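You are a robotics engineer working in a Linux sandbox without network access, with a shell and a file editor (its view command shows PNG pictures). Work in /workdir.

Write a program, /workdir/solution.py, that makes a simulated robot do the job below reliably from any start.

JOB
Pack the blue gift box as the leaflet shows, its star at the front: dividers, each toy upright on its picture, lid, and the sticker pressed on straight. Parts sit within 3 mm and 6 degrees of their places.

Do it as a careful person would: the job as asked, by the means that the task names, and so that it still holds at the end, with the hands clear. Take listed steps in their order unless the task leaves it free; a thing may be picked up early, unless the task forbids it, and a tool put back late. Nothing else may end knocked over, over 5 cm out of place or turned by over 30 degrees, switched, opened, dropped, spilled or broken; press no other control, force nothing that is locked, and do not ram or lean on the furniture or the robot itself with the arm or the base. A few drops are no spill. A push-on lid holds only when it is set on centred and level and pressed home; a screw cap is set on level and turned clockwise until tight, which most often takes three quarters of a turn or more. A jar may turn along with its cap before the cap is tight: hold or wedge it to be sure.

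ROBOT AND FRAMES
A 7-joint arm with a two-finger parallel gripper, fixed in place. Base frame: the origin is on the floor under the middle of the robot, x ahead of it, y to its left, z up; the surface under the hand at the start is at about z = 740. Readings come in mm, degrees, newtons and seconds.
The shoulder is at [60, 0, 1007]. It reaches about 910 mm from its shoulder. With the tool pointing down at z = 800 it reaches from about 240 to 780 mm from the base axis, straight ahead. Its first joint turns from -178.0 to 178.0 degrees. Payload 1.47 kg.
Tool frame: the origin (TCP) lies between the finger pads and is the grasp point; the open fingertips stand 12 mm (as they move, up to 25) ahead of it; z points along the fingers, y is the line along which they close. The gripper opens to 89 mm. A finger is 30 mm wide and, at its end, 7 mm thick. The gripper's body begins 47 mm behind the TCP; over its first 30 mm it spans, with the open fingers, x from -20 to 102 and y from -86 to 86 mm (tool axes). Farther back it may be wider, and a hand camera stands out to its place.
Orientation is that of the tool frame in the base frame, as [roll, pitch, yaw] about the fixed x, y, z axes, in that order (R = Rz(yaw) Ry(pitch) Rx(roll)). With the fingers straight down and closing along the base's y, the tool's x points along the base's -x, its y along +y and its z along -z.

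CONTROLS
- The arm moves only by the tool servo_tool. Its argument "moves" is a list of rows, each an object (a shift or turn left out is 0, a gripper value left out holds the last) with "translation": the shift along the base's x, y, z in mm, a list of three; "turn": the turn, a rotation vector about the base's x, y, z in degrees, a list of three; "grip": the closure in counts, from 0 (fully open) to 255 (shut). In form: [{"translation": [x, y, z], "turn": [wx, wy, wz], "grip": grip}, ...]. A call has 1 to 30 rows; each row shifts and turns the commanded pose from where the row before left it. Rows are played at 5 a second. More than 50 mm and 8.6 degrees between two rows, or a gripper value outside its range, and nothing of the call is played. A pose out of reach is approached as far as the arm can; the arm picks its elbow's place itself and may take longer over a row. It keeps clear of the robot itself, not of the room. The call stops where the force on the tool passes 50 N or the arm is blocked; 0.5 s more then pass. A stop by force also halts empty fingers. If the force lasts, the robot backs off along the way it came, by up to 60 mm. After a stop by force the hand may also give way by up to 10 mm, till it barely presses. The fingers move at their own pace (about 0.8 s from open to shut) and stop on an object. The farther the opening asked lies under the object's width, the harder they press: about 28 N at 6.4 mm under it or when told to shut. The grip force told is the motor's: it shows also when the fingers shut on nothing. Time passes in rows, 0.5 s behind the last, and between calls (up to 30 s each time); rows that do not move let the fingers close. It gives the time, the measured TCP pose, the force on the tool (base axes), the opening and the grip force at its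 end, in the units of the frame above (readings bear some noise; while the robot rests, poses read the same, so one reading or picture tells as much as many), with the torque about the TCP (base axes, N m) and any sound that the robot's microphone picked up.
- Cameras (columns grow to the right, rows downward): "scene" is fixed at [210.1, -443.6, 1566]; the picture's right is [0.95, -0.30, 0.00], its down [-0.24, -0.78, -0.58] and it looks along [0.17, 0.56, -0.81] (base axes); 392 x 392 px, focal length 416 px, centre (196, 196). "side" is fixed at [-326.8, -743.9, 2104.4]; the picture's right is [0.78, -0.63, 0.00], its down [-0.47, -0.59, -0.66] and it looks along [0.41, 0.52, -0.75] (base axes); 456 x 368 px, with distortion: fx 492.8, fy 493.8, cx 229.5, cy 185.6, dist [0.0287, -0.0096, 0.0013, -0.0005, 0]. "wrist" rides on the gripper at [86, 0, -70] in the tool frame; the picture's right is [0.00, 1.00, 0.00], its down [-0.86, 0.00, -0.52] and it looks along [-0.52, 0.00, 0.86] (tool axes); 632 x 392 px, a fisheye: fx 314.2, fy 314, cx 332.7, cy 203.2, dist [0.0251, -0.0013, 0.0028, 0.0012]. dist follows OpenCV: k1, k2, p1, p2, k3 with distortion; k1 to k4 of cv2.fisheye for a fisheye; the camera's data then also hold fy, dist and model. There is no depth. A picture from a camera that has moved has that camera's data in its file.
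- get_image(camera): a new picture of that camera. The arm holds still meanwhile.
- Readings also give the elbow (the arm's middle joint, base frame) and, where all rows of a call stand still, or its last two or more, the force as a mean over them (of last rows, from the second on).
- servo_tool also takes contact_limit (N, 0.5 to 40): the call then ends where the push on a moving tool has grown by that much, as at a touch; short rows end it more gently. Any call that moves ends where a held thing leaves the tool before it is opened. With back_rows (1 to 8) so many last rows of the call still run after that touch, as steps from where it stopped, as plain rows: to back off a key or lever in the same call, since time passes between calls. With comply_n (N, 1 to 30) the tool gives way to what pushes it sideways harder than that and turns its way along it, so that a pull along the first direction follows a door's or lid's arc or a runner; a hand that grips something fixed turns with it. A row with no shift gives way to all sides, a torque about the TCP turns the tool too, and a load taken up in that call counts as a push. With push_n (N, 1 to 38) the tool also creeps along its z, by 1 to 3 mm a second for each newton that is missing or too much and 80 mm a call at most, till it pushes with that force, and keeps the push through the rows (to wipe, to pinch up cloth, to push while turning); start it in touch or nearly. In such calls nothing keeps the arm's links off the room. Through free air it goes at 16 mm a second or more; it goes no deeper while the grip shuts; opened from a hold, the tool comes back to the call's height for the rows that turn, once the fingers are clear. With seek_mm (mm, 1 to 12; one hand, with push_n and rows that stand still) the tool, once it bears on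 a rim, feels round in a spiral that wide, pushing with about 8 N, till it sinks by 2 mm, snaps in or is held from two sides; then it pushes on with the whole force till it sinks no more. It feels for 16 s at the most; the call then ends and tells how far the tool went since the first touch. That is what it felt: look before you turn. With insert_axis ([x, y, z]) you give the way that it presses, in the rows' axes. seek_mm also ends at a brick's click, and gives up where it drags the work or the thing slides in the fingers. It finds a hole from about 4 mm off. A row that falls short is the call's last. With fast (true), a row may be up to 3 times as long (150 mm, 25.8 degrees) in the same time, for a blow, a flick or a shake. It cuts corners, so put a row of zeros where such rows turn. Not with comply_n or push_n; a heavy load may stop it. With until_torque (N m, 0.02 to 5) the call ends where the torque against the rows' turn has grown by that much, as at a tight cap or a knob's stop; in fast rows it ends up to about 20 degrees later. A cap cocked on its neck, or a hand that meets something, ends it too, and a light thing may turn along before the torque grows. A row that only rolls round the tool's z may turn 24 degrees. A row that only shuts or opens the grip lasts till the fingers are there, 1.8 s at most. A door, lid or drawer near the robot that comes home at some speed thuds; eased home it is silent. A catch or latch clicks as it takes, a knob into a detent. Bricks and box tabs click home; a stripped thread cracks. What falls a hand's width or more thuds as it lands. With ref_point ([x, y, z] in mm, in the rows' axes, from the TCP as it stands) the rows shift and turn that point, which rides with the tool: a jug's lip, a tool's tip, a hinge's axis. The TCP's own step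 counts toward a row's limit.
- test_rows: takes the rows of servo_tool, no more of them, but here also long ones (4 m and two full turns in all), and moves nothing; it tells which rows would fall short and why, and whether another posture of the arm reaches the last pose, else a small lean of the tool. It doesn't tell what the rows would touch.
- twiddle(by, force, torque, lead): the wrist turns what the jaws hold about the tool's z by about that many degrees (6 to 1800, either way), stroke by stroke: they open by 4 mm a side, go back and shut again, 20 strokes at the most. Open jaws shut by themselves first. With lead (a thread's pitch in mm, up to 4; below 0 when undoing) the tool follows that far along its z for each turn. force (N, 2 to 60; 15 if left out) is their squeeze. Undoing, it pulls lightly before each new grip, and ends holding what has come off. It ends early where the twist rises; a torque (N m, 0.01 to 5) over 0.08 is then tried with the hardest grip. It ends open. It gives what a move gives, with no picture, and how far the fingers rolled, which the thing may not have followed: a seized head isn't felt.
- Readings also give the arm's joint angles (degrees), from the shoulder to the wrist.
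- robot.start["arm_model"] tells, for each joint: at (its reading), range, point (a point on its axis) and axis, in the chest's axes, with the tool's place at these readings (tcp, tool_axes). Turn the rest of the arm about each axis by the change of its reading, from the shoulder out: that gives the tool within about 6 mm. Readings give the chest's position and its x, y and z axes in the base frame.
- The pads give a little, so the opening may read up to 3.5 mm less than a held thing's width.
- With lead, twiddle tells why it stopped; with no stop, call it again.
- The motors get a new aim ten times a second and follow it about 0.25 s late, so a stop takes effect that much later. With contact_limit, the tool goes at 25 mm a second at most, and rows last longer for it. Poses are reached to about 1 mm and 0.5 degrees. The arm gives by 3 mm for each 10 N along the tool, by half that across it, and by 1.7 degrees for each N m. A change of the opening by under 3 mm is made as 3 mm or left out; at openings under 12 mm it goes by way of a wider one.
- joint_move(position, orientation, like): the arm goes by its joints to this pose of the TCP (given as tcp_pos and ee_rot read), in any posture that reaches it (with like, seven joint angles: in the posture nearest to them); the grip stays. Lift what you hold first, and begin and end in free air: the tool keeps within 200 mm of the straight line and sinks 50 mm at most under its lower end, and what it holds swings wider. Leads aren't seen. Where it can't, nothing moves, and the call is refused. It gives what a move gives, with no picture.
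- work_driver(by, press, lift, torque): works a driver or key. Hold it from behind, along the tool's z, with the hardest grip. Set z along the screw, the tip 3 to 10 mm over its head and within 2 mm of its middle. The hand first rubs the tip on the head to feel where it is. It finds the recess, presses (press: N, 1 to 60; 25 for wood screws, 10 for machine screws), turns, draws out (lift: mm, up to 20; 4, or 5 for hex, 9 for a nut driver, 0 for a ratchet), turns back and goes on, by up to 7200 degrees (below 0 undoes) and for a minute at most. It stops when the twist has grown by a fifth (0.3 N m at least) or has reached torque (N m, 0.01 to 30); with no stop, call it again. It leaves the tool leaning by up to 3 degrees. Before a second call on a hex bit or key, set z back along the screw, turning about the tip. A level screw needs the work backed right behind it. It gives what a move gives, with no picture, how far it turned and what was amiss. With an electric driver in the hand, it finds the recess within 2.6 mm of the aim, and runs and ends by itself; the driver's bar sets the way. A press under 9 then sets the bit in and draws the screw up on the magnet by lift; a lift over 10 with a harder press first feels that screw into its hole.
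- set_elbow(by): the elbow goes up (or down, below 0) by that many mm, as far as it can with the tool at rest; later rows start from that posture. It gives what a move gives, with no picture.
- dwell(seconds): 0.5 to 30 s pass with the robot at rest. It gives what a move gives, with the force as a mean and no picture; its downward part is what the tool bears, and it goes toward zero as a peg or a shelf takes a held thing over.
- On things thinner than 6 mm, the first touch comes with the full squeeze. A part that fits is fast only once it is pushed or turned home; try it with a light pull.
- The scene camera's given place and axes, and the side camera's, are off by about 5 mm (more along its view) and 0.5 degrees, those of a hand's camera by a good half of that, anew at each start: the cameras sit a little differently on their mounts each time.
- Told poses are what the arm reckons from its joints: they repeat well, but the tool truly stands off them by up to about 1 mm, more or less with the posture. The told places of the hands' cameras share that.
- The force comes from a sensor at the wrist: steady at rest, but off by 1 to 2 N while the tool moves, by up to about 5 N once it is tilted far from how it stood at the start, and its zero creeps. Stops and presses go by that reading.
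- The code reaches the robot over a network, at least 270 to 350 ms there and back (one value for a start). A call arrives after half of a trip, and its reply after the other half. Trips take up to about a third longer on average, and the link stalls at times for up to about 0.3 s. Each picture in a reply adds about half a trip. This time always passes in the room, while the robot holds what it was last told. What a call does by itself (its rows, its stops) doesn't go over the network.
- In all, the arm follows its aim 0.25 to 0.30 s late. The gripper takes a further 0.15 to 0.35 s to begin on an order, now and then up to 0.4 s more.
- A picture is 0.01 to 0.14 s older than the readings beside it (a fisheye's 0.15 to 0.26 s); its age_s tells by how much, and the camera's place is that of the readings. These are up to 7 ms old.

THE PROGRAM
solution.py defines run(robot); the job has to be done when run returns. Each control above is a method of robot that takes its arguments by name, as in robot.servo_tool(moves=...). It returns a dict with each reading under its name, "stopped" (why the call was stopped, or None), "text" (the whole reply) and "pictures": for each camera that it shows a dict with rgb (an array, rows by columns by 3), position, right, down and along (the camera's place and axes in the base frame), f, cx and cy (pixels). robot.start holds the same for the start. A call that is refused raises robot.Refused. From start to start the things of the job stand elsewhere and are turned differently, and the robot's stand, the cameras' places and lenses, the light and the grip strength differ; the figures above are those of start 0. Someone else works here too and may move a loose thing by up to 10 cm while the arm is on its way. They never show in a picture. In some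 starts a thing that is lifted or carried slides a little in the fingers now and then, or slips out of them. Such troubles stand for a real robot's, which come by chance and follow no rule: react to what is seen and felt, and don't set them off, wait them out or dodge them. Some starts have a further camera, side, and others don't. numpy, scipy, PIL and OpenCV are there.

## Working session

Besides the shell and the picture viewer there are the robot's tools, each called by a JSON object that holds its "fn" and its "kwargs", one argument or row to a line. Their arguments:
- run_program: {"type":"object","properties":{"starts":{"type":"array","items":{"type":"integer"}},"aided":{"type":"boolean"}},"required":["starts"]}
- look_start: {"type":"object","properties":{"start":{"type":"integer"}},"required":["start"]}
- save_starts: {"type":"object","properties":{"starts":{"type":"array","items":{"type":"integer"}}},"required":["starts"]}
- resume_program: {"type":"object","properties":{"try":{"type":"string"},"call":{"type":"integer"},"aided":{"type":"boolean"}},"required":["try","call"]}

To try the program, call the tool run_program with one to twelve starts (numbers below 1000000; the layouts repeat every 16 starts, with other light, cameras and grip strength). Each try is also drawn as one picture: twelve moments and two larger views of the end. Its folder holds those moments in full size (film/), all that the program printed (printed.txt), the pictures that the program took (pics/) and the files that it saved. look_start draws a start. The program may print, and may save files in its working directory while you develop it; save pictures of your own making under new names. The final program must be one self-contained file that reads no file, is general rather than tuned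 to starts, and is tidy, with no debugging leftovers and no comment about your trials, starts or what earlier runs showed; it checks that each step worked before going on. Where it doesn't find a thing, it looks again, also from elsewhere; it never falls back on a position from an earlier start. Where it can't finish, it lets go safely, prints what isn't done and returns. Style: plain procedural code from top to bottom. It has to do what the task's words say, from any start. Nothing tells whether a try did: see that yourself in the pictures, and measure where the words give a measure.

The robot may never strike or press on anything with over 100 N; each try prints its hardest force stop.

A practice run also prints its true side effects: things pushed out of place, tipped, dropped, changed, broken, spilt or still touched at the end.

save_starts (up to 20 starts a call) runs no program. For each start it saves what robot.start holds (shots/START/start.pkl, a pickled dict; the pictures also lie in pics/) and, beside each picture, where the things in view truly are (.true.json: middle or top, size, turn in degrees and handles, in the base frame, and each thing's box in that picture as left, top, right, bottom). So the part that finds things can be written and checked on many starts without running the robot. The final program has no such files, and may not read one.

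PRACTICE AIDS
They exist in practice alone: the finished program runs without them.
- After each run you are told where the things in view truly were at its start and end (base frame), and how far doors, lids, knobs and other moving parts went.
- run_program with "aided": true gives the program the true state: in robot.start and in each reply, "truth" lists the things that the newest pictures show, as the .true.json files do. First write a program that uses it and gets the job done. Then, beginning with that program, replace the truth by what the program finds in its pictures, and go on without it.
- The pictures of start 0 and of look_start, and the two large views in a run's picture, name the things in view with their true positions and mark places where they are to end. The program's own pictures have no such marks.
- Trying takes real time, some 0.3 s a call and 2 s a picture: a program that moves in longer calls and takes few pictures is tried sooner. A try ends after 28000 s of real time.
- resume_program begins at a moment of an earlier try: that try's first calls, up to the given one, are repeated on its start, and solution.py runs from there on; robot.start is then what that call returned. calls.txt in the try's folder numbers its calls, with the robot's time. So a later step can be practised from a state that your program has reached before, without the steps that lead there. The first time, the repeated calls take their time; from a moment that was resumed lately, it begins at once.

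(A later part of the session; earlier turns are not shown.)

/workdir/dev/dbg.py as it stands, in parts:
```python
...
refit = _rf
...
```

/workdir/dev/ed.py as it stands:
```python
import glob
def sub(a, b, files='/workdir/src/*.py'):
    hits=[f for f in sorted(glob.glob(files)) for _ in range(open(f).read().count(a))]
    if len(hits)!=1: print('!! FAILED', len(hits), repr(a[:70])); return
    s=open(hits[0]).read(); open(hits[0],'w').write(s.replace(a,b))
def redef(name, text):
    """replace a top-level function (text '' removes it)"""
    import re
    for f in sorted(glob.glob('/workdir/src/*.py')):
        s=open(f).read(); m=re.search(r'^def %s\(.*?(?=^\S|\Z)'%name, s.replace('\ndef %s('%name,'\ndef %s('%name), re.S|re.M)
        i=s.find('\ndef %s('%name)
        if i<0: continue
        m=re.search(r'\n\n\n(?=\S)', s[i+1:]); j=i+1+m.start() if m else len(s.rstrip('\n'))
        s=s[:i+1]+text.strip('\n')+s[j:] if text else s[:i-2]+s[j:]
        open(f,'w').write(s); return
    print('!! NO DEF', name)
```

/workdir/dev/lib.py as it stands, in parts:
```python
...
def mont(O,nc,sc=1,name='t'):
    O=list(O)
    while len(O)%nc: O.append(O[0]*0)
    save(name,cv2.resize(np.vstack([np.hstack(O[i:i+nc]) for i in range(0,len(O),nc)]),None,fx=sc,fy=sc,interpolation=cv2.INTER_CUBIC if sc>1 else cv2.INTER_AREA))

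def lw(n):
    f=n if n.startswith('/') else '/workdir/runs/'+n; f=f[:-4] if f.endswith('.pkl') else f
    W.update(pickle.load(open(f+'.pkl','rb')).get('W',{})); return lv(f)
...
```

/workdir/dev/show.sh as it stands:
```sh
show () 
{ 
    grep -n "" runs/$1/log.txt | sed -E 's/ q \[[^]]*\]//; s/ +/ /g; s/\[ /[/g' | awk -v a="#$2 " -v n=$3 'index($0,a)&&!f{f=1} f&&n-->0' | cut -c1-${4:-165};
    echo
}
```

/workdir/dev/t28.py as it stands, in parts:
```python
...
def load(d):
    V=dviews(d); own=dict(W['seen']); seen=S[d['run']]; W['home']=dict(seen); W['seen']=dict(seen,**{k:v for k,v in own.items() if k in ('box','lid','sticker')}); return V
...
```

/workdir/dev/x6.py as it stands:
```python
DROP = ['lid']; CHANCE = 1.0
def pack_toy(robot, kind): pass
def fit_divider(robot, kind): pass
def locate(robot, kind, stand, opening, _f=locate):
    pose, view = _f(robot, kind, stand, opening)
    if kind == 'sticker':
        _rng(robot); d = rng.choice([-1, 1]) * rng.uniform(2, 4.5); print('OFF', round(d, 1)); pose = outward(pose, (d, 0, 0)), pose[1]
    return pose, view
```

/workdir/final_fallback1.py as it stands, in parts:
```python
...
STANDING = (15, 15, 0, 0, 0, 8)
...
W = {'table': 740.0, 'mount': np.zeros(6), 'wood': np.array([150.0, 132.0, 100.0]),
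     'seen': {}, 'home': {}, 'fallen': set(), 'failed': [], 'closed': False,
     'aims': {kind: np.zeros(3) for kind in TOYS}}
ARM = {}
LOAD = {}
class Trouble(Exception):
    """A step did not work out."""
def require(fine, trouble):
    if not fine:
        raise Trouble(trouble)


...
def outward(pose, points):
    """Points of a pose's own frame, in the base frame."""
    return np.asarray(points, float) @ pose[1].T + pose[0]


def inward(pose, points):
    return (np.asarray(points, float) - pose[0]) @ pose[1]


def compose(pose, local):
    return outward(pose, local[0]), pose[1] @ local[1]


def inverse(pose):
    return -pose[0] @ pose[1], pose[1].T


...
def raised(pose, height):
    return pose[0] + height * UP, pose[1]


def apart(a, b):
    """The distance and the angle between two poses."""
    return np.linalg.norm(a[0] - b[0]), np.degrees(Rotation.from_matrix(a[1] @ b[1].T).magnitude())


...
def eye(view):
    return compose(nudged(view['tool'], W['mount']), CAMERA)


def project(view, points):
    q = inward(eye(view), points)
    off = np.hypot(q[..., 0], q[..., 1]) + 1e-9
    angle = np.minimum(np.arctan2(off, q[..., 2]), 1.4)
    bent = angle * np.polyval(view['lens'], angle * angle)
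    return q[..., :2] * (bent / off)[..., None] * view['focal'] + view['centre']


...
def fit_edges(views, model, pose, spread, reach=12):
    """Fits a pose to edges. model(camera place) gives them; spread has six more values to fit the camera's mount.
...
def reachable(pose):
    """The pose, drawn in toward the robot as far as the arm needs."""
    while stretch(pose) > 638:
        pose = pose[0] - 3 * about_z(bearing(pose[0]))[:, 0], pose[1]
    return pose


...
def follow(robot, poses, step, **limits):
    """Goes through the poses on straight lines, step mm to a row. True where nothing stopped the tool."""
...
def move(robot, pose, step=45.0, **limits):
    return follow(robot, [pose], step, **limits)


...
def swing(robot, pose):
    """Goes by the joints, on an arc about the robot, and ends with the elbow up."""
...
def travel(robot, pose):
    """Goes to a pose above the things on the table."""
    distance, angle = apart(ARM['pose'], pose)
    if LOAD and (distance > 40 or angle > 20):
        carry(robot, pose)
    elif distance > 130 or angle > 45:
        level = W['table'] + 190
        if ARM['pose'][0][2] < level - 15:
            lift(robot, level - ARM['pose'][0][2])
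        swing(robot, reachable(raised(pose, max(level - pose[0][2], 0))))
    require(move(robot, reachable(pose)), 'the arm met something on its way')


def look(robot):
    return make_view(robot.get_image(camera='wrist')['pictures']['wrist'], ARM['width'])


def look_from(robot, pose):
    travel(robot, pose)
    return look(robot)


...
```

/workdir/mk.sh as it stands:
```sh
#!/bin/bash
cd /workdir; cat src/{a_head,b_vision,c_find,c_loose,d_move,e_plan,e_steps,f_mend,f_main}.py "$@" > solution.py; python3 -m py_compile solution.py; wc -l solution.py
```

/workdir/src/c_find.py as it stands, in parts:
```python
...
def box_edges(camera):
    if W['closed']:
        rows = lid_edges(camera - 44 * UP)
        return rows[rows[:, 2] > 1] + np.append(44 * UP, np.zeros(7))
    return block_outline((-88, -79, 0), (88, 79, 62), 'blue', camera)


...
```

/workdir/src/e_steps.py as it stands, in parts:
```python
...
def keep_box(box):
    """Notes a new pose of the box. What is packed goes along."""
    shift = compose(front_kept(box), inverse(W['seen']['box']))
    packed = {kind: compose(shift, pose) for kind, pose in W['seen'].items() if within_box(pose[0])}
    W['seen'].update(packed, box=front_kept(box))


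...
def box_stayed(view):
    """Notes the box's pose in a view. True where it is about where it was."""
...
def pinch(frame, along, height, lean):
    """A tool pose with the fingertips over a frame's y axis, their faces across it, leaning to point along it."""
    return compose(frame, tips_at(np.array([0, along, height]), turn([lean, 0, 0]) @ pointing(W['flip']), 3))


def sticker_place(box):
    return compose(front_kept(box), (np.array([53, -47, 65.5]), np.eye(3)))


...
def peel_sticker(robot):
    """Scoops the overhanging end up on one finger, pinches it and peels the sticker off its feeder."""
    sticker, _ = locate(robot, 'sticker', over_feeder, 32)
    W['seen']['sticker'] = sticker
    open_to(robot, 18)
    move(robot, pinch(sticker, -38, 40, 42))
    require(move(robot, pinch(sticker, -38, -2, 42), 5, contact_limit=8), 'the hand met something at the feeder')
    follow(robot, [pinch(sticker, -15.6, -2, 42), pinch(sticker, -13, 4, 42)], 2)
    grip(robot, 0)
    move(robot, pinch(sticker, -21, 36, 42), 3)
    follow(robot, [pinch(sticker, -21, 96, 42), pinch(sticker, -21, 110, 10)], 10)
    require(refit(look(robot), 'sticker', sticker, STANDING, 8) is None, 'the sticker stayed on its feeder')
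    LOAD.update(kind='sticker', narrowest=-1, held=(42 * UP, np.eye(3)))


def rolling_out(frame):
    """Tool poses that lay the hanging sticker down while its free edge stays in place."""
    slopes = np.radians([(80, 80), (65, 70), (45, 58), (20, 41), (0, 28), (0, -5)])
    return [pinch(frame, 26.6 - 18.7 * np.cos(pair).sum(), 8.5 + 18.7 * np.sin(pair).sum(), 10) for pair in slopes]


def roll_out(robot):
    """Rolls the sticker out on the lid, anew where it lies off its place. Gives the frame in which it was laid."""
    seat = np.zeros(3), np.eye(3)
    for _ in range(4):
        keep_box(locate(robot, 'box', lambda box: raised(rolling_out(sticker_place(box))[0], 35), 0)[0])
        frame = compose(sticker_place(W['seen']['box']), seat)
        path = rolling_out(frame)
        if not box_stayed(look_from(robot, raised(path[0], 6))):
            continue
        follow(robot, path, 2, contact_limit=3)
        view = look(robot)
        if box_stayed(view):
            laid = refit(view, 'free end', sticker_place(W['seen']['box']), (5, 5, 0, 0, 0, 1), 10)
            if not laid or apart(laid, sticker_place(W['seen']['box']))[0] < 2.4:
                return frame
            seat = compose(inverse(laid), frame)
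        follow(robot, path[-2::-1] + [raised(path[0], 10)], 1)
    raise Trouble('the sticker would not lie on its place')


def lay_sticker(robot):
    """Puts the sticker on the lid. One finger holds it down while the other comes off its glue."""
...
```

```bash
cd /workdir; source dev/show.sh; show 042_start237 144 45 200; grep -n "refit free\|roll_out\|sticker" runs/042_start240/log.txt | sed -E 's/ q \[[^]]*\]//; s/ +/ /g; s/\[ /[/g' | tail -48 | cut -c1-190
```

```text
181: #144 317s move<peel_sticker<lay_sticker [516.9, 361.8, 831.1] F [-0.1, -0.5, -0.4] w 18.0
182: #145 321s peel_sticker<lay_sticker [528.0, 382.6, 837.1] F [-2.1, -2.1, 0.4] w 18.0
183: #146 323s grip<peel_sticker<lay_sticker [528.0, 383.2, 837.0] F [-0.3, -0.2, -0.2] w 0.4
184: #147 326s move<peel_sticker<lay_sticker [524.5, 376.1, 868.7] F [-0.5, -0.6, -0.5] w 0.4
185: #148 329s peel_sticker<lay_sticker [528.8, 385.2, 945.6] F [0.2, 0.0, -0.5] w 0.4
186:#149 p027 peel_sticker<lay_sticker 
187: refit sticker None d None q 0.00 TRUE [531.0, 396.0, 906.0] -30.0 tilt 75
188: #150 331s carry<carry<travel [516.2, 395.0, 945.0] F [-0.5, -0.2, -0.4] w 0.4
189: #151 333s move<travel<locate [464.8, 439.6, 935.4] F [-0.4, 0.2, -0.2] w 0.4
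190:#152 p028 locate<locate<roll_out HELD gift sticker [-3.5 0.4 41.4] tilt 77 w 0.4
191: refit box [287.4 535.2 739.6] [0. 0. 44.5] d [-0.4 -1.9 0. ] q 1.00 TRUE [285.0, 537.0, 771.0] 44.0 tilt 0
192: #153 335s carry<carry<travel [460.7, 441.4, 935.6] F [-0.3, 0.0, -0.1] w 0.4
193: #154 336s move<travel<roll_out [449.0, 451.7, 930.5] F [-0.5, 0.0, -0.3] w 0.4
194:#155 p029 roll_out<lay_sticker HELD gift sticker [-3.7 -0. 41.5] tilt 77 w 0.4
195: refit box [286.4 535.4 739.6] [0. 0. 44.2] d [-0.6 0.8 0. ] q 0.93 TRUE [285.0, 537.0, 771.0] 44.0 tilt 0
196: #156 339s roll_out<lay_sticker [436.3, 459.9, 924.0] F [-0.1, 0.0, -0.5] w 0.4
197: #157 343s roll_out<lay_sticker [414.5, 476.5, 914.2] F [-0.1, -0.3, -0.4] w 0.4
198: #158 345s roll_out<lay_sticker [406.8, 481.1, 911.0] F [0.0, 0.2, -0.2] w 0.4
199: #159 350s roll_out<lay_sticker [414.8, 472.8, 884.4] F [-0.3, 0.0, -0.5] w 0.4
200:#160 p030 roll_out<lay_sticker HELD gift sticker [-2.5 0.1 41.3] tilt 78 w 0.4
201: refit box [286. 535.6 739.6] [0. 0. 44.2] d [-0.1 0.5 0. ] q 0.91 TRUE [285.0, 537.0, 771.0] 44.0 tilt 0
202: refit free end None d None q 0.00 TRUE [411.0, 481.0, 844.0] 17.0 tilt 78
203: #161 352s grip<lay_sticker [414.8, 472.8, 884.6] F [-0.3, 0.0, -0.4] w 18.0
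204: #162 360s lay_sticker [387.6, 489.9, 858.5] F [0.1, -0.2, -0.2] w 18.0
205: #163 367s lay_sticker [363.9, 499.5, 836.6] F [-0.3, 0.1, 0.1] w 18.0
206: #164 369s lay_sticker [364.2, 499.1, 829.1] F [-0.8, 1.4, 6.5] w 18.4
207: #165 371s grip<open_to<let_go [364.0, 499.0, 829.0] F [-0.4, 0.0, -0.2] w 40.7
208: #166 373s move<lift<let_go [364.1, 496.6, 852.6] F [-0.1, 0.3, -0.1] w 40.7
209: #167 374s move<lift<let_go [364.0, 496.7, 852.4] F [-0.2, 0.3, 0.0] w 40.7
210: #168 376s grip<open_to<locate [364.0, 496.7, 852.4] F [-0.2, 0.3, 0.0] w 88.9
211: #169 378s move<travel<locate [352.0, 527.7, 870.9] F [-0.3, 0.1, -0.4] w 88.9
212:#170 p031 locate<locate<find_sticker 
213: refit box [285.6 537.6 739.6] [0. 0. 44.1] d [1.1 1.6 0. ] q 0.89 TRUE [285.0, 537.0, 771.0] 44.0 tilt 0
214: refit laid None d None q 0.00 TRUE [418.0, 514.0, 760.0] 46.0 tilt 43
215:TROUBLE the sticker is not on the lid
216: #171 380s grip<open_to<let_go [351.9, 527.7, 870.8] F [-0.4, -0.1, -0.3] w 88.9
217: #172 381s move<lift<let_go [352.1, 528.1, 898.8] F [-0.4, -0.1, -0.5] w 88.9
218: #173 383s move<lift<let_go [351.9, 527.5, 948.4] F [-0.2, 0.4, -0.7] w 88.9
219: #174 384s move<travel<locate [352.4, 529.7, 871.4] F [-0.3, 0.2, -0.3] w 88.9
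220:#175 p032 locate<locate<find_sticker 
221: refit box [285.7 537.3 739.6] [0. 0. 44.1] d [-0.1 -0.3 0. ] q 0.88 TRUE [285.0, 537.0, 771.0] 44.0 tilt 0
222: refit laid None d None q 0.00 TRUE [432.0, 509.0, 741.0] 55.0 tilt 1
223:TROUBLE the sticker is not on the lid
224: #176 386s grip<open_to<let_go [352.0, 529.4, 870.5] F [-0.3, 0.0, -0.6] w 88.9
225: #177 387s move<lift<let_go [351.6, 529.7, 898.3] F [-0.3, -0.2, -0.7] w 88.9

208:#165 p032 locate<locate<roll_out HELD gift sticker [3.8 0.4 39.4] tilt 80 w 0.4
210: #166 362s move<travel<roll_out [445.0, 112.0, 879.8] F [-0.5, -0.8, 0.2] w 0.4
211:#167 p033 roll_out<lay_sticker HELD gift sticker [4. -0.2 39.4] tilt 81 w 0.4
213: #168 370s roll_out<lay_sticker [415.7, 112.3, 842.7] F [-0.2, -0.4, 0.3] w 0.4
214: #169 371s roll_out<lay_sticker [414.9, 112.4, 836.4] F [0.2, -0.2, 0.9] w 0.4
215:#170 p034 roll_out<lay_sticker HELD gift sticker [3.7 -18. 24.9] tilt 0 w 0.4
217: refit free end [431.1 108.8 805.4] [0. 0. -89.6] d [3.8 -1. 0. ] q 0.79 TRUE [437.0, 109.0, 815.0] -89.0 tilt 0
218: #171 379s roll_out<lay_sticker [424.8, 112.9, 861.3] F [-0.2, -0.5, -0.2] w 0.4
219: #172 386s roll_out<lay_sticker [444.8, 112.2, 877.2] F [-0.4, 0.0, 0.1] w 0.4
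220: #173 388s roll_out<lay_sticker [444.6, 112.4, 883.6] F [0.1, -0.1, 0.3] w 0.4
222:#175 p035 locate<locate<roll_out HELD gift sticker [4. 0.8 40.2] tilt 81 w 0.4
224: #176 390s move<travel<roll_out [443.9, 112.6, 879.2] F [0.0, -0.5, -0.1] w 0.4
225:#177 p036 roll_out<lay_sticker HELD gift sticker [3.7 1. 40.6] tilt 80 w 0.4
227: #178 398s roll_out<lay_sticker [414.3, 112.9, 841.8] F [0.0, -0.7, 0.2] w 0.4
228: #179 400s roll_out<lay_sticker [412.8, 113.0, 836.4] F [0.3, -0.3, 0.6] w 0.4 STOP 4: the force on the tool changed by
229:#180 p037 roll_out<lay_sticker HELD gift sticker [3.3 -17.9 25.9] tilt 0 w 0.4
231: refit free end [429.2 109.3 805.4] [0. 0. -89.8] d [4.5 -0.6 0. ] q 0.79 TRUE [435.0, 110.0, 814.0] -89.0 tilt 0
232: #181 407s roll_out<lay_sticker [423.7, 113.5, 861.5] F [-0.2, -0.1, 0.0] w 0.4
233: #182 414s roll_out<lay_sticker [444.7, 113.7, 877.5] F [0.2, -0.7, 0.2] w 0.4
234: #183 417s roll_out<lay_sticker [445.2, 113.1, 884.8] F [0.0, -0.5, 0.0] w 0.4
236:#185 p038 locate<locate<roll_out HELD gift sticker [4. 0.4 40.7] tilt 80 w 0.4
238: #186 420s move<travel<roll_out [444.9, 113.2, 880.9] F [0.0, -0.8, 0.1] w 0.4
239:#187 p039 roll_out<lay_sticker HELD gift sticker [4.3 1.2 41.3] tilt 80 w 0.4
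241: #188 427s roll_out<lay_sticker [415.0, 113.8, 843.4] F [0.0, -0.9, 0.2] w 0.4
242: #189 429s roll_out<lay_sticker [413.8, 113.6, 837.6] F [-0.4, -0.9, 2.1] w 0.4
243:#190 p040 roll_out<lay_sticker HELD gift sticker [4.2 -17.8 26.1] tilt 0 w 0.4
245: refit free end [430.3 110.3 805.4] [0. 0. -88.6] d [-1.1 1. 0. ] q 0.79 TRUE [436.0, 110.0, 815.0] -88.0 tilt 0
246: #191 431s grip<lay_sticker [413.4, 113.5, 836.5] F [-0.1, -0.7, 0.0] w 17.9
247: #192 434s lay_sticker [414.5, 113.5, 830.8] F [0.0, -1.1, 2.2] w 17.9 STOP 10: the force on the tool changed b
255:#200 p041 locate<locate<find_sticker 
262: #205 456s move<press<press_sticker [449.9, 119.0, 832.6] F [-0.2, -0.1, 0.0] w 0.0
263: #206 458s move<press<press_sticker [450.8, 119.1, 829.9] F [-0.1, -0.5, 1.2] w 0.0 STOP 10: the force on the tool changed b
267: #209 462s move<press<press_sticker [435.9, 118.3, 832.1] F [0.0, -0.4, 0.1] w 0.0
268: #210 465s move<press<press_sticker [436.0, 118.6, 829.7] F [-1.0, -0.7, 2.1] w 0.0 STOP 11: the force on the tool changed b
272: #213 469s move<press<press_sticker [423.0, 118.1, 832.0] F [-0.4, -0.7, 0.1] w 0.0
273: #214 472s move<press<press_sticker [423.2, 118.0, 829.8] F [-0.8, -0.9, 1.9] w 0.0 STOP 11: the force on the tool changed b
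277: #217 476s move<press<press_sticker [410.1, 117.2, 832.1] F [-0.4, -0.1, -0.1] w 0.0
278: #218 479s move<press<press_sticker [409.7, 117.2, 829.8] F [-0.8, -0.5, 1.5] w 0.0 STOP 10: the force on the tool changed b
282: #221 483s move<press<press_sticker [450.8, 104.6, 832.3] F [0.3, -0.3, 0.1] w 0.0
283: #222 486s move<press<press_sticker [451.0, 104.8, 829.9] F [-1.1, -0.6, 2.0] w 0.0 STOP 11: the force on the tool changed b
287: #225 490s move<press<press_sticker [436.7, 104.7, 832.3] F [-0.1, -0.5, 0.2] w 0.0
288: #226 493s move<press<press_sticker [437.0, 104.5, 829.9] F [-0.8, -0.7, 1.6] w 0.0 STOP 10: the force on the tool changed b
292: #229 497s move<press<press_sticker [423.3, 104.4, 832.0] F [0.0, -0.4, -0.1] w 0.0
293: #230 500s move<press<press_sticker [423.3, 104.2, 829.8] F [-1.0, -0.1, 1.5] w 0.0 STOP 10: the force on the tool changed b
297: #233 504s move<press<press_sticker [410.3, 104.0, 832.4] F [-0.2, -0.4, -0.2] w 0.0
298: #234 506s move<press<press_sticker [410.3, 103.9, 829.8] F [-1.1, -1.0, 1.8] w 0.0 STOP 10: the force on the tool changed b
311:#244 p042 locate<locate<find_sticker 
314: press_sticker None
```

```bash
cd /workdir; sed -n '172,206p' runs/042_start237/log.txt | sed -E 's/ +/ /g; s/\[ /[/g' | cut -c1-170; grep -n "refit free\|refit box" runs/042_start240/log.txt | tail -14 | sed -E 's/ +/ /g; s/\[ /[/g'| cut -c1-150
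```

```text
 lid_seated True
 #137 305s grip<open_to<locate [286.8, 536.9, 880.5] F [-0.5, 0.0, -0.3] w 32.0 q [82, 27, -18, 96, 10, 57, 16]
 #138 306s move<lift<travel [287.0, 536.5, 930.1] F [-0.5, 0.1, -0.3] w 32.0 q [82, 24, -18, 92, 8, 64, 17]
 #139 309s swing<travel<locate [538.6, 405.3, 929.7] F [-0.5, 0.2, -0.2] w 32.0 q [41, 33, -1, 77, 0, 69, 70]
 #140 310s move<travel<locate [538.2, 405.3, 924.8] F [0.0, 0.3, -0.2] w 32.0 q [41, 33, -1, 78, 0, 68, 70]
#141 p026 locate<locate<peel_sticker 
 refit sticker [540.6 410.7 815.1] [0. 0. -30.] d [-0.4 -4.1 0. ] q 0.95 TRUE [540.0, 411.0, 816.0] -30.0 tilt 0
 #142 312s grip<open_to<peel_sticker [538.2, 405.2, 924.9] F [0.0, 0.3, -0.3] w 18.0 q [41, 33, -1, 78, 0, 68, 70]
 #143 314s move<peel_sticker<lay_sticker [516.2, 361.4, 872.7] F [-0.2, -0.4, -0.5] w 18.0 q [0, 20, 43, 125, 72, 1, -5]
 #144 317s move<peel_sticker<lay_sticker [516.9, 361.8, 831.1] F [-0.1, -0.5, -0.4] w 18.0 q [-5, 33, 52, 116, 101, -8, -41]
 #145 321s peel_sticker<lay_sticker [528.0, 382.6, 837.1] F [-2.1, -2.1, 0.4] w 18.0 q [-9, 44, 63, 108, 100, -19, -48]
 #146 323s grip<peel_sticker<lay_sticker [528.0, 383.2, 837.0] F [-0.3, -0.2, -0.2] w 0.4 q [-9, 44, 62, 108, 100, -19, -48]
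 #147 326s move<peel_sticker<lay_sticker [524.5, 376.1, 868.7] F [-0.5, -0.6, -0.5] w 0.4 q [-15, 46, 71, 107, 106, -26, -56]
 #148 329s peel_sticker<lay_sticker [528.8, 385.2, 945.6] F [0.2, 0.0, -0.5] w 0.4 q [26, 68, 75, 27, 114, -87, -96]
#149 p027 peel_sticker<lay_sticker 
 refit sticker None d None q 0.00 TRUE [531.0, 396.0, 906.0] -30.0 tilt 75
 #150 331s carry<carry<travel [516.2, 395.0, 945.0] F [-0.5, -0.2, -0.4] w 0.4 q [27, 70, 81, 26, 108, -89, -99]
 #151 333s move<travel<locate [464.8, 439.6, 935.4] F [-0.4, 0.2, -0.2] w 0.4 q [31, 74, 97, 31, 95, -94, -110]
#152 p028 locate<locate<roll_out HELD gift sticker [-3.5 0.4 41.4] tilt 77 w 0.4
 refit box [287.4 535.2 739.6] [0. 0. 44.5] d [-0.4 -1.9 0. ] q 1.00 TRUE [285.0, 537.0, 771.0] 44.0 tilt 0
 #153 335s carry<carry<travel [460.7, 441.4, 935.6] F [-0.3, 0.0, -0.1] w 0.4 q [30, 74, 97, 33, 95, -93, -110]
 #154 336s move<travel<roll_out [449.0, 451.7, 930.5] F [-0.5, 0.0, -0.3] w 0.4 q [36, 75, 97, 25, 95, -94, -118]
#155 p029 roll_out<lay_sticker HELD gift sticker [-3.7 -0. 41.5] tilt 77 w 0.4
 refit box [286.4 535.4 739.6] [0. 0. 44.2] d [-0.6 0.8 0. ] q 0.93 TRUE [285.0, 537.0, 771.0] 44.0 tilt 0
 #156 339s roll_out<lay_sticker [436.3, 459.9, 924.0] F [-0.1, 0.0, -0.5] w 0.4 q [39, 75, 97, 20, 94, -94, -123]
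 #157 343s roll_out<lay_sticker [414.5, 476.5, 914.2] F [-0.1, -0.3, -0.4] w 0.4 q [39, 77, 99, 26, 93, -94, -126]
 #158 345s roll_out<lay_sticker [406.8, 481.1, 911.0] F [0.0, 0.2, -0.2] w 0.4 q [36, 78, 99, 33, 94, -94, -124]
 #159 350s roll_out<lay_sticker [414.8, 472.8, 884.4] F [-0.3, 0.0, -0.5] w 0.4 q [29, 78, 93, 45, 100, -89, -120]
#160 p030 roll_out<lay_sticker HELD gift sticker [-2.5 0.1 41.3] tilt 78 w 0.4
 refit box [286. 535.6 739.6] [0. 0. 44.2] d [-0.1 0.5 0. ] q 0.91 TRUE [285.0, 537.0, 771.0] 44.0 tilt 0
 refit free end None d None q 0.00 TRUE [411.0, 481.0, 844.0] 17.0 tilt 78
 #161 352s grip<lay_sticker [414.8, 472.8, 884.6] F [-0.3, 0.0, -0.4] w 18.0 q [29, 78, 93, 45, 100, -89, -120]
 #162 360s lay_sticker [387.6, 489.9, 858.5] F [0.1, -0.2, -0.2] w 18.0 q [44, 76, 70, 26, 117, -87, -140]
 #163 367s lay_sticker [363.9, 499.5, 836.6] F [-0.3, 0.1, 0.1] w 18.0 q [47, 83, 94, 27, 89, -93, -144]
 #164 369s lay_sticker [364.2, 499.1, 829.1] F [-0.8, 1.4, 6.5] w 18.4 q [43, 84, 95, 34, 90, -93, -141]
209: refit box [477.4 162.9 739.9] [0. 0. -89.3] d [1.9 -4.1 0. ] q 1.00 TRUE [477.0, 163.0, 771.0] -89.0 tilt 0
212: refit box [477.7 163.4 739.9] [0. 0. -89.4] d [-0.4 0.4 0. ] q 0.94 TRUE [477.0, 163.0, 771.0] -89.0 tilt 0
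216: refit box [479.9 164.9 739.9] [0. 0. -90.8] d [-1.5 2.2 0. ] q 0.88 TRUE [477.0, 163.0, 771.0] -89.0 tilt 0
217: refit free end [431.1 108.8 805.4] [0. 0. -89.6] d [3.8 -1. 0. ] q 0.79 TRUE [437.0, 109.0, 815.0] -89.0 tilt 0
223: refit box [476.4 162.9 739.9] [0. 0. -89.3] d [2.1 -3.5 0. ] q 1.00 TRUE [476.0, 162.0, 771.0] -89.0 tilt 0
226: refit box [476.4 162.7 739.9] [0. 0. -89.4] d [0.2 -0. 0. ] q 1.00 TRUE [476.0, 162.0, 771.0] -89.0 tilt 0
230: refit box [478.6 165.3 739.9] [0. 0. -91.7] d [-2.6 2.2 0. ] q 0.87 TRUE [475.0, 163.0, 771.0] -89.0 tilt 0
231: refit free end [429.2 109.3 805.4] [0. 0. -89.8] d [4.5 -0.6 0. ] q 0.79 TRUE [435.0, 110.0, 814.0] -89.0 tilt 0
237: refit box [475.3 163.2 739.9] [0. 0. -89.5] d [2.2 -3.2 0. ] q 0.99 TRUE [475.0, 162.0, 771.0] -89.0 tilt 0
240: refit box [475.1 162.7 739.9] [0. 0. -89.6] d [0.5 -0.2 0. ] q 0.95 TRUE [475.0, 162.0, 771.0] -89.0 tilt 0
244: refit box [475.8 162.6 739.9] [0. 0. -89.5] d [0.1 0.7 0. ] q 0.90 TRUE [475.0, 162.0, 771.0] -89.0 tilt 0
245: refit free end [430.3 110.3 805.4] [0. 0. -88.6] d [-1.1 1. 0. ] q 0.79 TRUE [436.0, 110.0, 815.0] -88.0 tilt 0
256: refit box [476.6 163.4 739.9] [0. 0. -89.4] d [-0.8 0.8 0. ] q 0.92 TRUE [476.0, 162.0, 771.0] -89.0 tilt 0
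312: refit box [478. 163.6 739.9] [0. 0. -89.2] d [-0.2 1.4 0. ] q 0.86 TRUE [477.0, 163.0, 771.0] -89.0 tilt 0
```

```bash
cd /workdir; for d in runs/0[34]*_start*; do [ -f $d/log.txt ] && grep "peel_sticker" $d/log.txt | grep " q \[" | tail -6 | sed -E 's/.* q //' | sed -n '1p;3p;5p;6p' | tr -d ' ' | tr '\n' ' ' | sed "s|^|${d:5:3}/${d: -3} |; s/$/\n/"; done | grep "\[" | tail -24
cat > dev/t41.py <<'E'
from t32 import *
O=[]
for p in ('p034','p040'):
    v=lw('042_start240/'+p); box=W['seen']['box']
    im=cv2.resize(v['raw'],None,fx=2,fy=2,interpolation=cv2.INTER_CUBIC)
    r=fit_edges([v],box_edges,box,STANDING,16); print(inward(box,r[0][0]),r[1])
    for P,c in ((box,(0,255,0)),(r[0],(255,0,0))):
        for q in project(v,outward(P,box_edges(inward(P,eye(v)[0]))[:,:3])): cv2.circle(im,tuple(np.int32((q+.5)*2)),2,c,-1)
    O.append(im[:,250:1000])
mont(O,2)
E
cd dev; python3 t41.py
```

```text
030/t10 [71,28,-34,118,-30,-2,143] [66,36,-30,112,-28,-4,142] [68,31,-31,114,-28,-2,140] [42,34,-2,74,-1,61,107] 
030/t11 [-29,25,76,140,60,-25,18] [-19,36,66,136,54,-31,18] [-23,27,70,136,61,-25,16] [3,10,32,111,-6,49,88] 
030/t13 [0,20,43,125,74,1,-6] [2,31,45,117,83,-5,-19] [7,22,37,122,73,1,-4] [32,20,7,96,0,54,69] 
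030/rt5 [56,-27,-57,170,32,-19,36] [88,-28,-90,165,24,-29,38] [66,-25,-66,167,30,-20,38] [-12,-14,10,137,7,47,69] 
030/rt6 [37,7,-37,151,-13,-19,-75] [29,18,-30,145,-20,-25,-66] [32,11,-33,147,-19,-19,-69] [71,21,-74,113,26,52,-107] 
031/201 [-9,-5,-11,148,92,17,-25] [-8,4,-10,142,106,18,-37] [-8,-2,-10,145,95,17,-26] [-24,-3,4,126,6,48,58] 
031/203 [-28,25,75,140,60,-25,18] [-19,36,66,135,54,-31,18] [-22,27,70,137,60,-25,18] [3,10,31,111,-6,49,88] 
037/219 [-27,24,74,141,58,-25,21] [-17,35,64,136,52,-31,21] [-21,26,68,137,59,-25,19] [3,11,32,111,-6,49,88] 
037/221 [-3,21,48,125,72,-1,-4] [-1,33,50,118,77,-9,-15] [6,22,39,122,72,0,-3] [32,20,7,96,1,54,69] 
037/222 [79,23,-47,125,-60,-5,-8] [76,33,-46,119,-59,-11,-5] [74,25,-43,122,-60,-5,-8] [42,22,-3,92,-2,54,-71] 
037/223 [-21,-9,21,151,-85,20,25] [-22,2,20,145,-99,23,37] [-22,-5,20,148,-88,20,26] [-5,-6,2,129,-7,48,-52] 
037/224 [-74,13,66,150,22,-19,58] [-56,23,50,143,28,-25,50] [-63,15,57,146,27,-19,54] [-144,-10,129,114,12,49,75] 
037/225 [11,-21,-36,160,73,14,-19] [19,-7,-40,153,96,19,-39] [18,-17,-39,157,80,13,-24] [-21,-15,1,138,8,49,50] 
037/227 [25,22,19,127,18,-10,64] [28,30,16,120,18,-13,63] [29,25,16,122,19,-9,63] [46,28,-6,83,4,57,82] 
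041/000 [-106,-22,91,150,-54,-27,-29] [-123,-33,108,146,-48,-35,-28] [-114,-23,99,147,-53,-27,-28] [12,1,-15,120,0,47,-85] 
042/235 [-27,25,74,139,61,-24,17] [-18,36,65,135,55,-31,17] [-22,27,69,137,59,-25,18] [4,11,31,110,-6,50,88] 
042/236 [-9,0,3,142,-94,16,23] [-10,9,3,136,-105,16,34] [-10,2,2,139,-95,16,24] [-1,1,-4,120,-5,48,-60] 
042/237 [0,20,43,125,72,1,-5] [-9,44,63,108,100,-19,-48] [-15,46,71,107,106,-26,-56] [26,68,75,27,114,-87,-96] 
042/238 [81,24,-49,125,-61,-6,-7] [78,34,-48,119,-60,-11,-4] [74,25,-42,122,-61,-5,-8] [42,23,-2,92,-2,55,-71] 
042/239 [-24,-9,23,151,-85,19,24] [-25,1,22,146,-100,22,36] [-24,-6,21,148,-90,19,27] [-5,-7,2,130,-6,48,-53] 
042/240 [-73,13,65,150,22,-19,59] [-55,23,49,144,28,-25,50] [-62,15,56,146,27,-19,54] [-146,-10,131,114,11,49,75] 
[-1.52  2.19  0.  ] 0.8760330578512396
[0.1  0.69 0.  ] 0.9016393442622951
```

View /workdir/v/t.png

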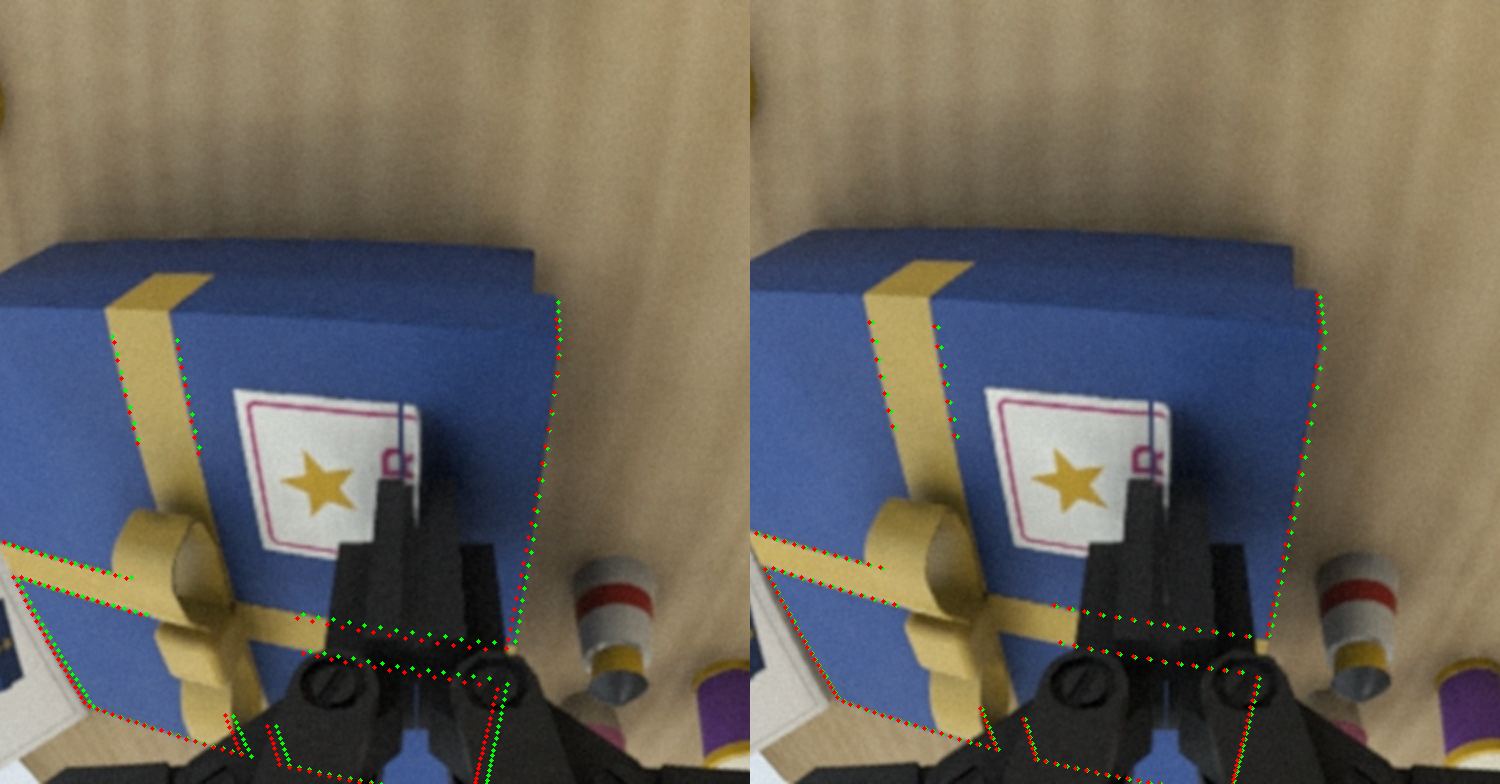

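```bash
cd /workdir/dev; cat > fk.py <<'E'
import pickle,glob,numpy as np
from scipy.spatial.transform import Rotation as Ro
S=pickle.load(open('/workdir/shots/0/start.pkl','rb')); M=S['arm_model']
def fk(q):
    J=M['joints']; p=np.array(M['tcp'],float); R=np.array(M['tool_axes'],float).T
    for j,a in list(zip(J,q))[::-1]:
        r=Ro.from_rotvec(np.array(j['axis'])*(a-j['at']),degrees=True).as_matrix(); p=r@(p-j['point'])+j['point']; R=r@R
    return p+[0,0,1007],R
if __name__=='__main__':
    np.set_printoptions(precision=0,suppress=True,linewidth=200)
    print(type(M), list(M) if isinstance(M,dict) else M); print([j['range'] for j in M['joints']])
    for a,b in (([68,31,-31,114,-28,-2,140],[40,34,0,74,0,61,107]),([-23,27,70,136,61,-25,16],[33,10,0,111,0,49,85]),([66,-25,-66,167,30,-20,38],[-3,-14,0,137,0,47,72]),([32,11,-33,147,-19,-19,-69],[0,7,0,113,0,52,-90]),([-8,-2,-10,145,95,17,-26],[-20,-3,0,126,0,48,62]),([-63,15,57,146,27,-19,54],[-14,6,0,114,0,49,80]),([-114,-23,99,147,-53,-27,-28],[-3,1,0,120,0,47,-85]),([-15,46,71,107,106,-26,-56],[39,20,0,96,0,54,69])):
        P=[fk(np.add(a,np.subtract(b,a)*s)) for s in np.linspace(0,1,11)]
        T=np.array([p+62*R[:,2] for p,R in P]); print(a); print('   ',*(T-T[0])[2::2])
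E
python3 fk.py
```

```text
<class 'dict'> ['at', 'range', 'point', 'axis', 'slides', 'tcp', 'tool_axes']Traceback (most recent call last):
  File "/workdir/dev/fk.py", line 11, in <module>
    print(type(M), list(M) if isinstance(M,dict) else M); print([j['range'] for j in M['joints']])
                                                                                     ~^^^^^^^^^^
KeyError: 'joints'
```

```bash
cd /workdir/dev; python3 - <<'E'
s=open('fk.py').read()
s=s.replace("J=M['joints'];","J=[dict(at=a,point=np.array(p),axis=x) for a,p,x in zip(M['at'],M['point'],M['axis'])];").replace("print([j['range'] for j in M['joints']])","print(M['range'], fk(M['at']))")
open('fk.py','w').write(s)
E
python3 fk.py
```

```text
<class 'dict'> ['at', 'range', 'point', 'axis', 'slides', 'tcp', 'tool_axes']
[[-175.0, 175.0], [-116.0, 118.0], [-175.0, 175.0], [-3.0, 181.0], [-175.0, 175.0], [-95.0, 178.0], [-175.0, 175.0]] (array([ 393.,  346., 1073.]), array([[-1., -0., -0.],
       [-0.,  1.,  0.],
       [ 0.,  0., -1.]]))
[68, 31, -31, 114, -28, -2, 140]
    [25. -8.  8.] [ 35. -15.  17.] [ 32. -18.  28.] [ 15. -17.  45.] [-11. -13.  70.]
[-23, 27, 70, 136, 61, -25, 16]
    [ 2. 53.  1.] [-7. 81.  3.] [-18.  78.   9.] [-21.  43.  23.] [-14. -21.  54.]
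[66, -25, -66, 167, 30, -20, 38]
    [27. 15. 39.] [35. 23. 62.] [29. 19. 72.] [12.  4. 72.] [-16. -22.  71.]
[32, 11, -33, 147, -19, -19, -69]
    [ 13. -24.   0.] [ 16. -41.   7.] [ 11. -47.  21.] [ -3. -44.  42.] [-24. -32.  70.]
[-8, -2, -10, 145, 95, 17, -26]
    [27. 22. 27.] [33. 38. 43.] [22. 39. 50.] [ 2. 16. 55.] [-23. -30.  66.]
[-63, 15, 57, 146, 27, -19, 54]
    [15. 15. -4.] [21. 20.  2.] [16. 15. 16.] [ 1. -1. 40.] [-23. -25.  73.]
[-114, -23, 99, 147, -53, -27, -28]
    [ 47. -34.  98.] [ 57. -58. 153.] [ 47. -66. 152.] [ 23. -46. 114.] [-14.   0.  72.]
[-15, 46, 71, 107, 106, -26, -56]
    [50. 58. 28.] [ 42. 112.  56.] [  3. 127.  60.] [-22.  83.  51.] [-12. -19.  66.]
```

```bash
cd /workdir; python3 - <<'E'
import sys; sys.path.insert(0,'dev')
from ed import *
sub("""    follow(robot, [pinch(sticker, -21, 96, 42), pinch(sticker, -21, 110, 10)], 10)
""", """    follow(robot, [pinch(sticker, -21, 96, 42), pinch(sticker, -70, 130, 42)], 10)
    # At this lean the wrist may roll over; a move by the joints brings its usual posture back.
    swing(robot, pinch(sticker, -40, 130, 10))
""")
redef('roll_out', '''
def roll_out(robot):
    """Rolls the sticker out on the lid, anew where it lies off its place. Gives the frame in which it was laid."""
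    seat = np.zeros(3), np.eye(3)
    for _ in range(4):
        keep_box(locate(robot, 'box', lambda box: raised(rolling_out(sticker_place(box))[0], 35), 0)[0])
        frame = compose(sticker_place(W['seen']['box']), seat)
        path = rolling_out(frame)
        if not box_stayed(look_from(robot, raised(path[0], 6))):
            continue
        place = sticker_place(W['seen']['box'])
        follow(robot, path, 2, contact_limit=3)
        view = look(robot)
        if box_stayed(view) and apart(ARM['pose'], path[-1])[0] < 8:
            laid = refit(view, 'free end', place, (5, 5, 0, 0, 0, 1), 24)
            if not laid or apart(laid, place)[0] < 2.4:
                return frame
            seat = compose(inverse(laid), frame)
        follow(robot, path[-2::-1] + [raised(path[0], 10)], 1)
    raise Trouble('the sticker would not lie on its place')
''')
sub("""    require(move(robot, reachable(pose)), 'the arm met something on its way')
""", """    require(move(robot, reachable(pose)), 'the arm met something on its way')
    require(not LOAD or apart(ARM['pose'], reachable(pose))[0] < 15, 'the arm fell short')
""")
E
sed -i 's/CHANCE = 1.0/CHANCE = 0.5/' dev/x6.py; ./mk.sh dev/drop.py dev/x6.py dev/dbg.py
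```

```text
1960 solution.py
```

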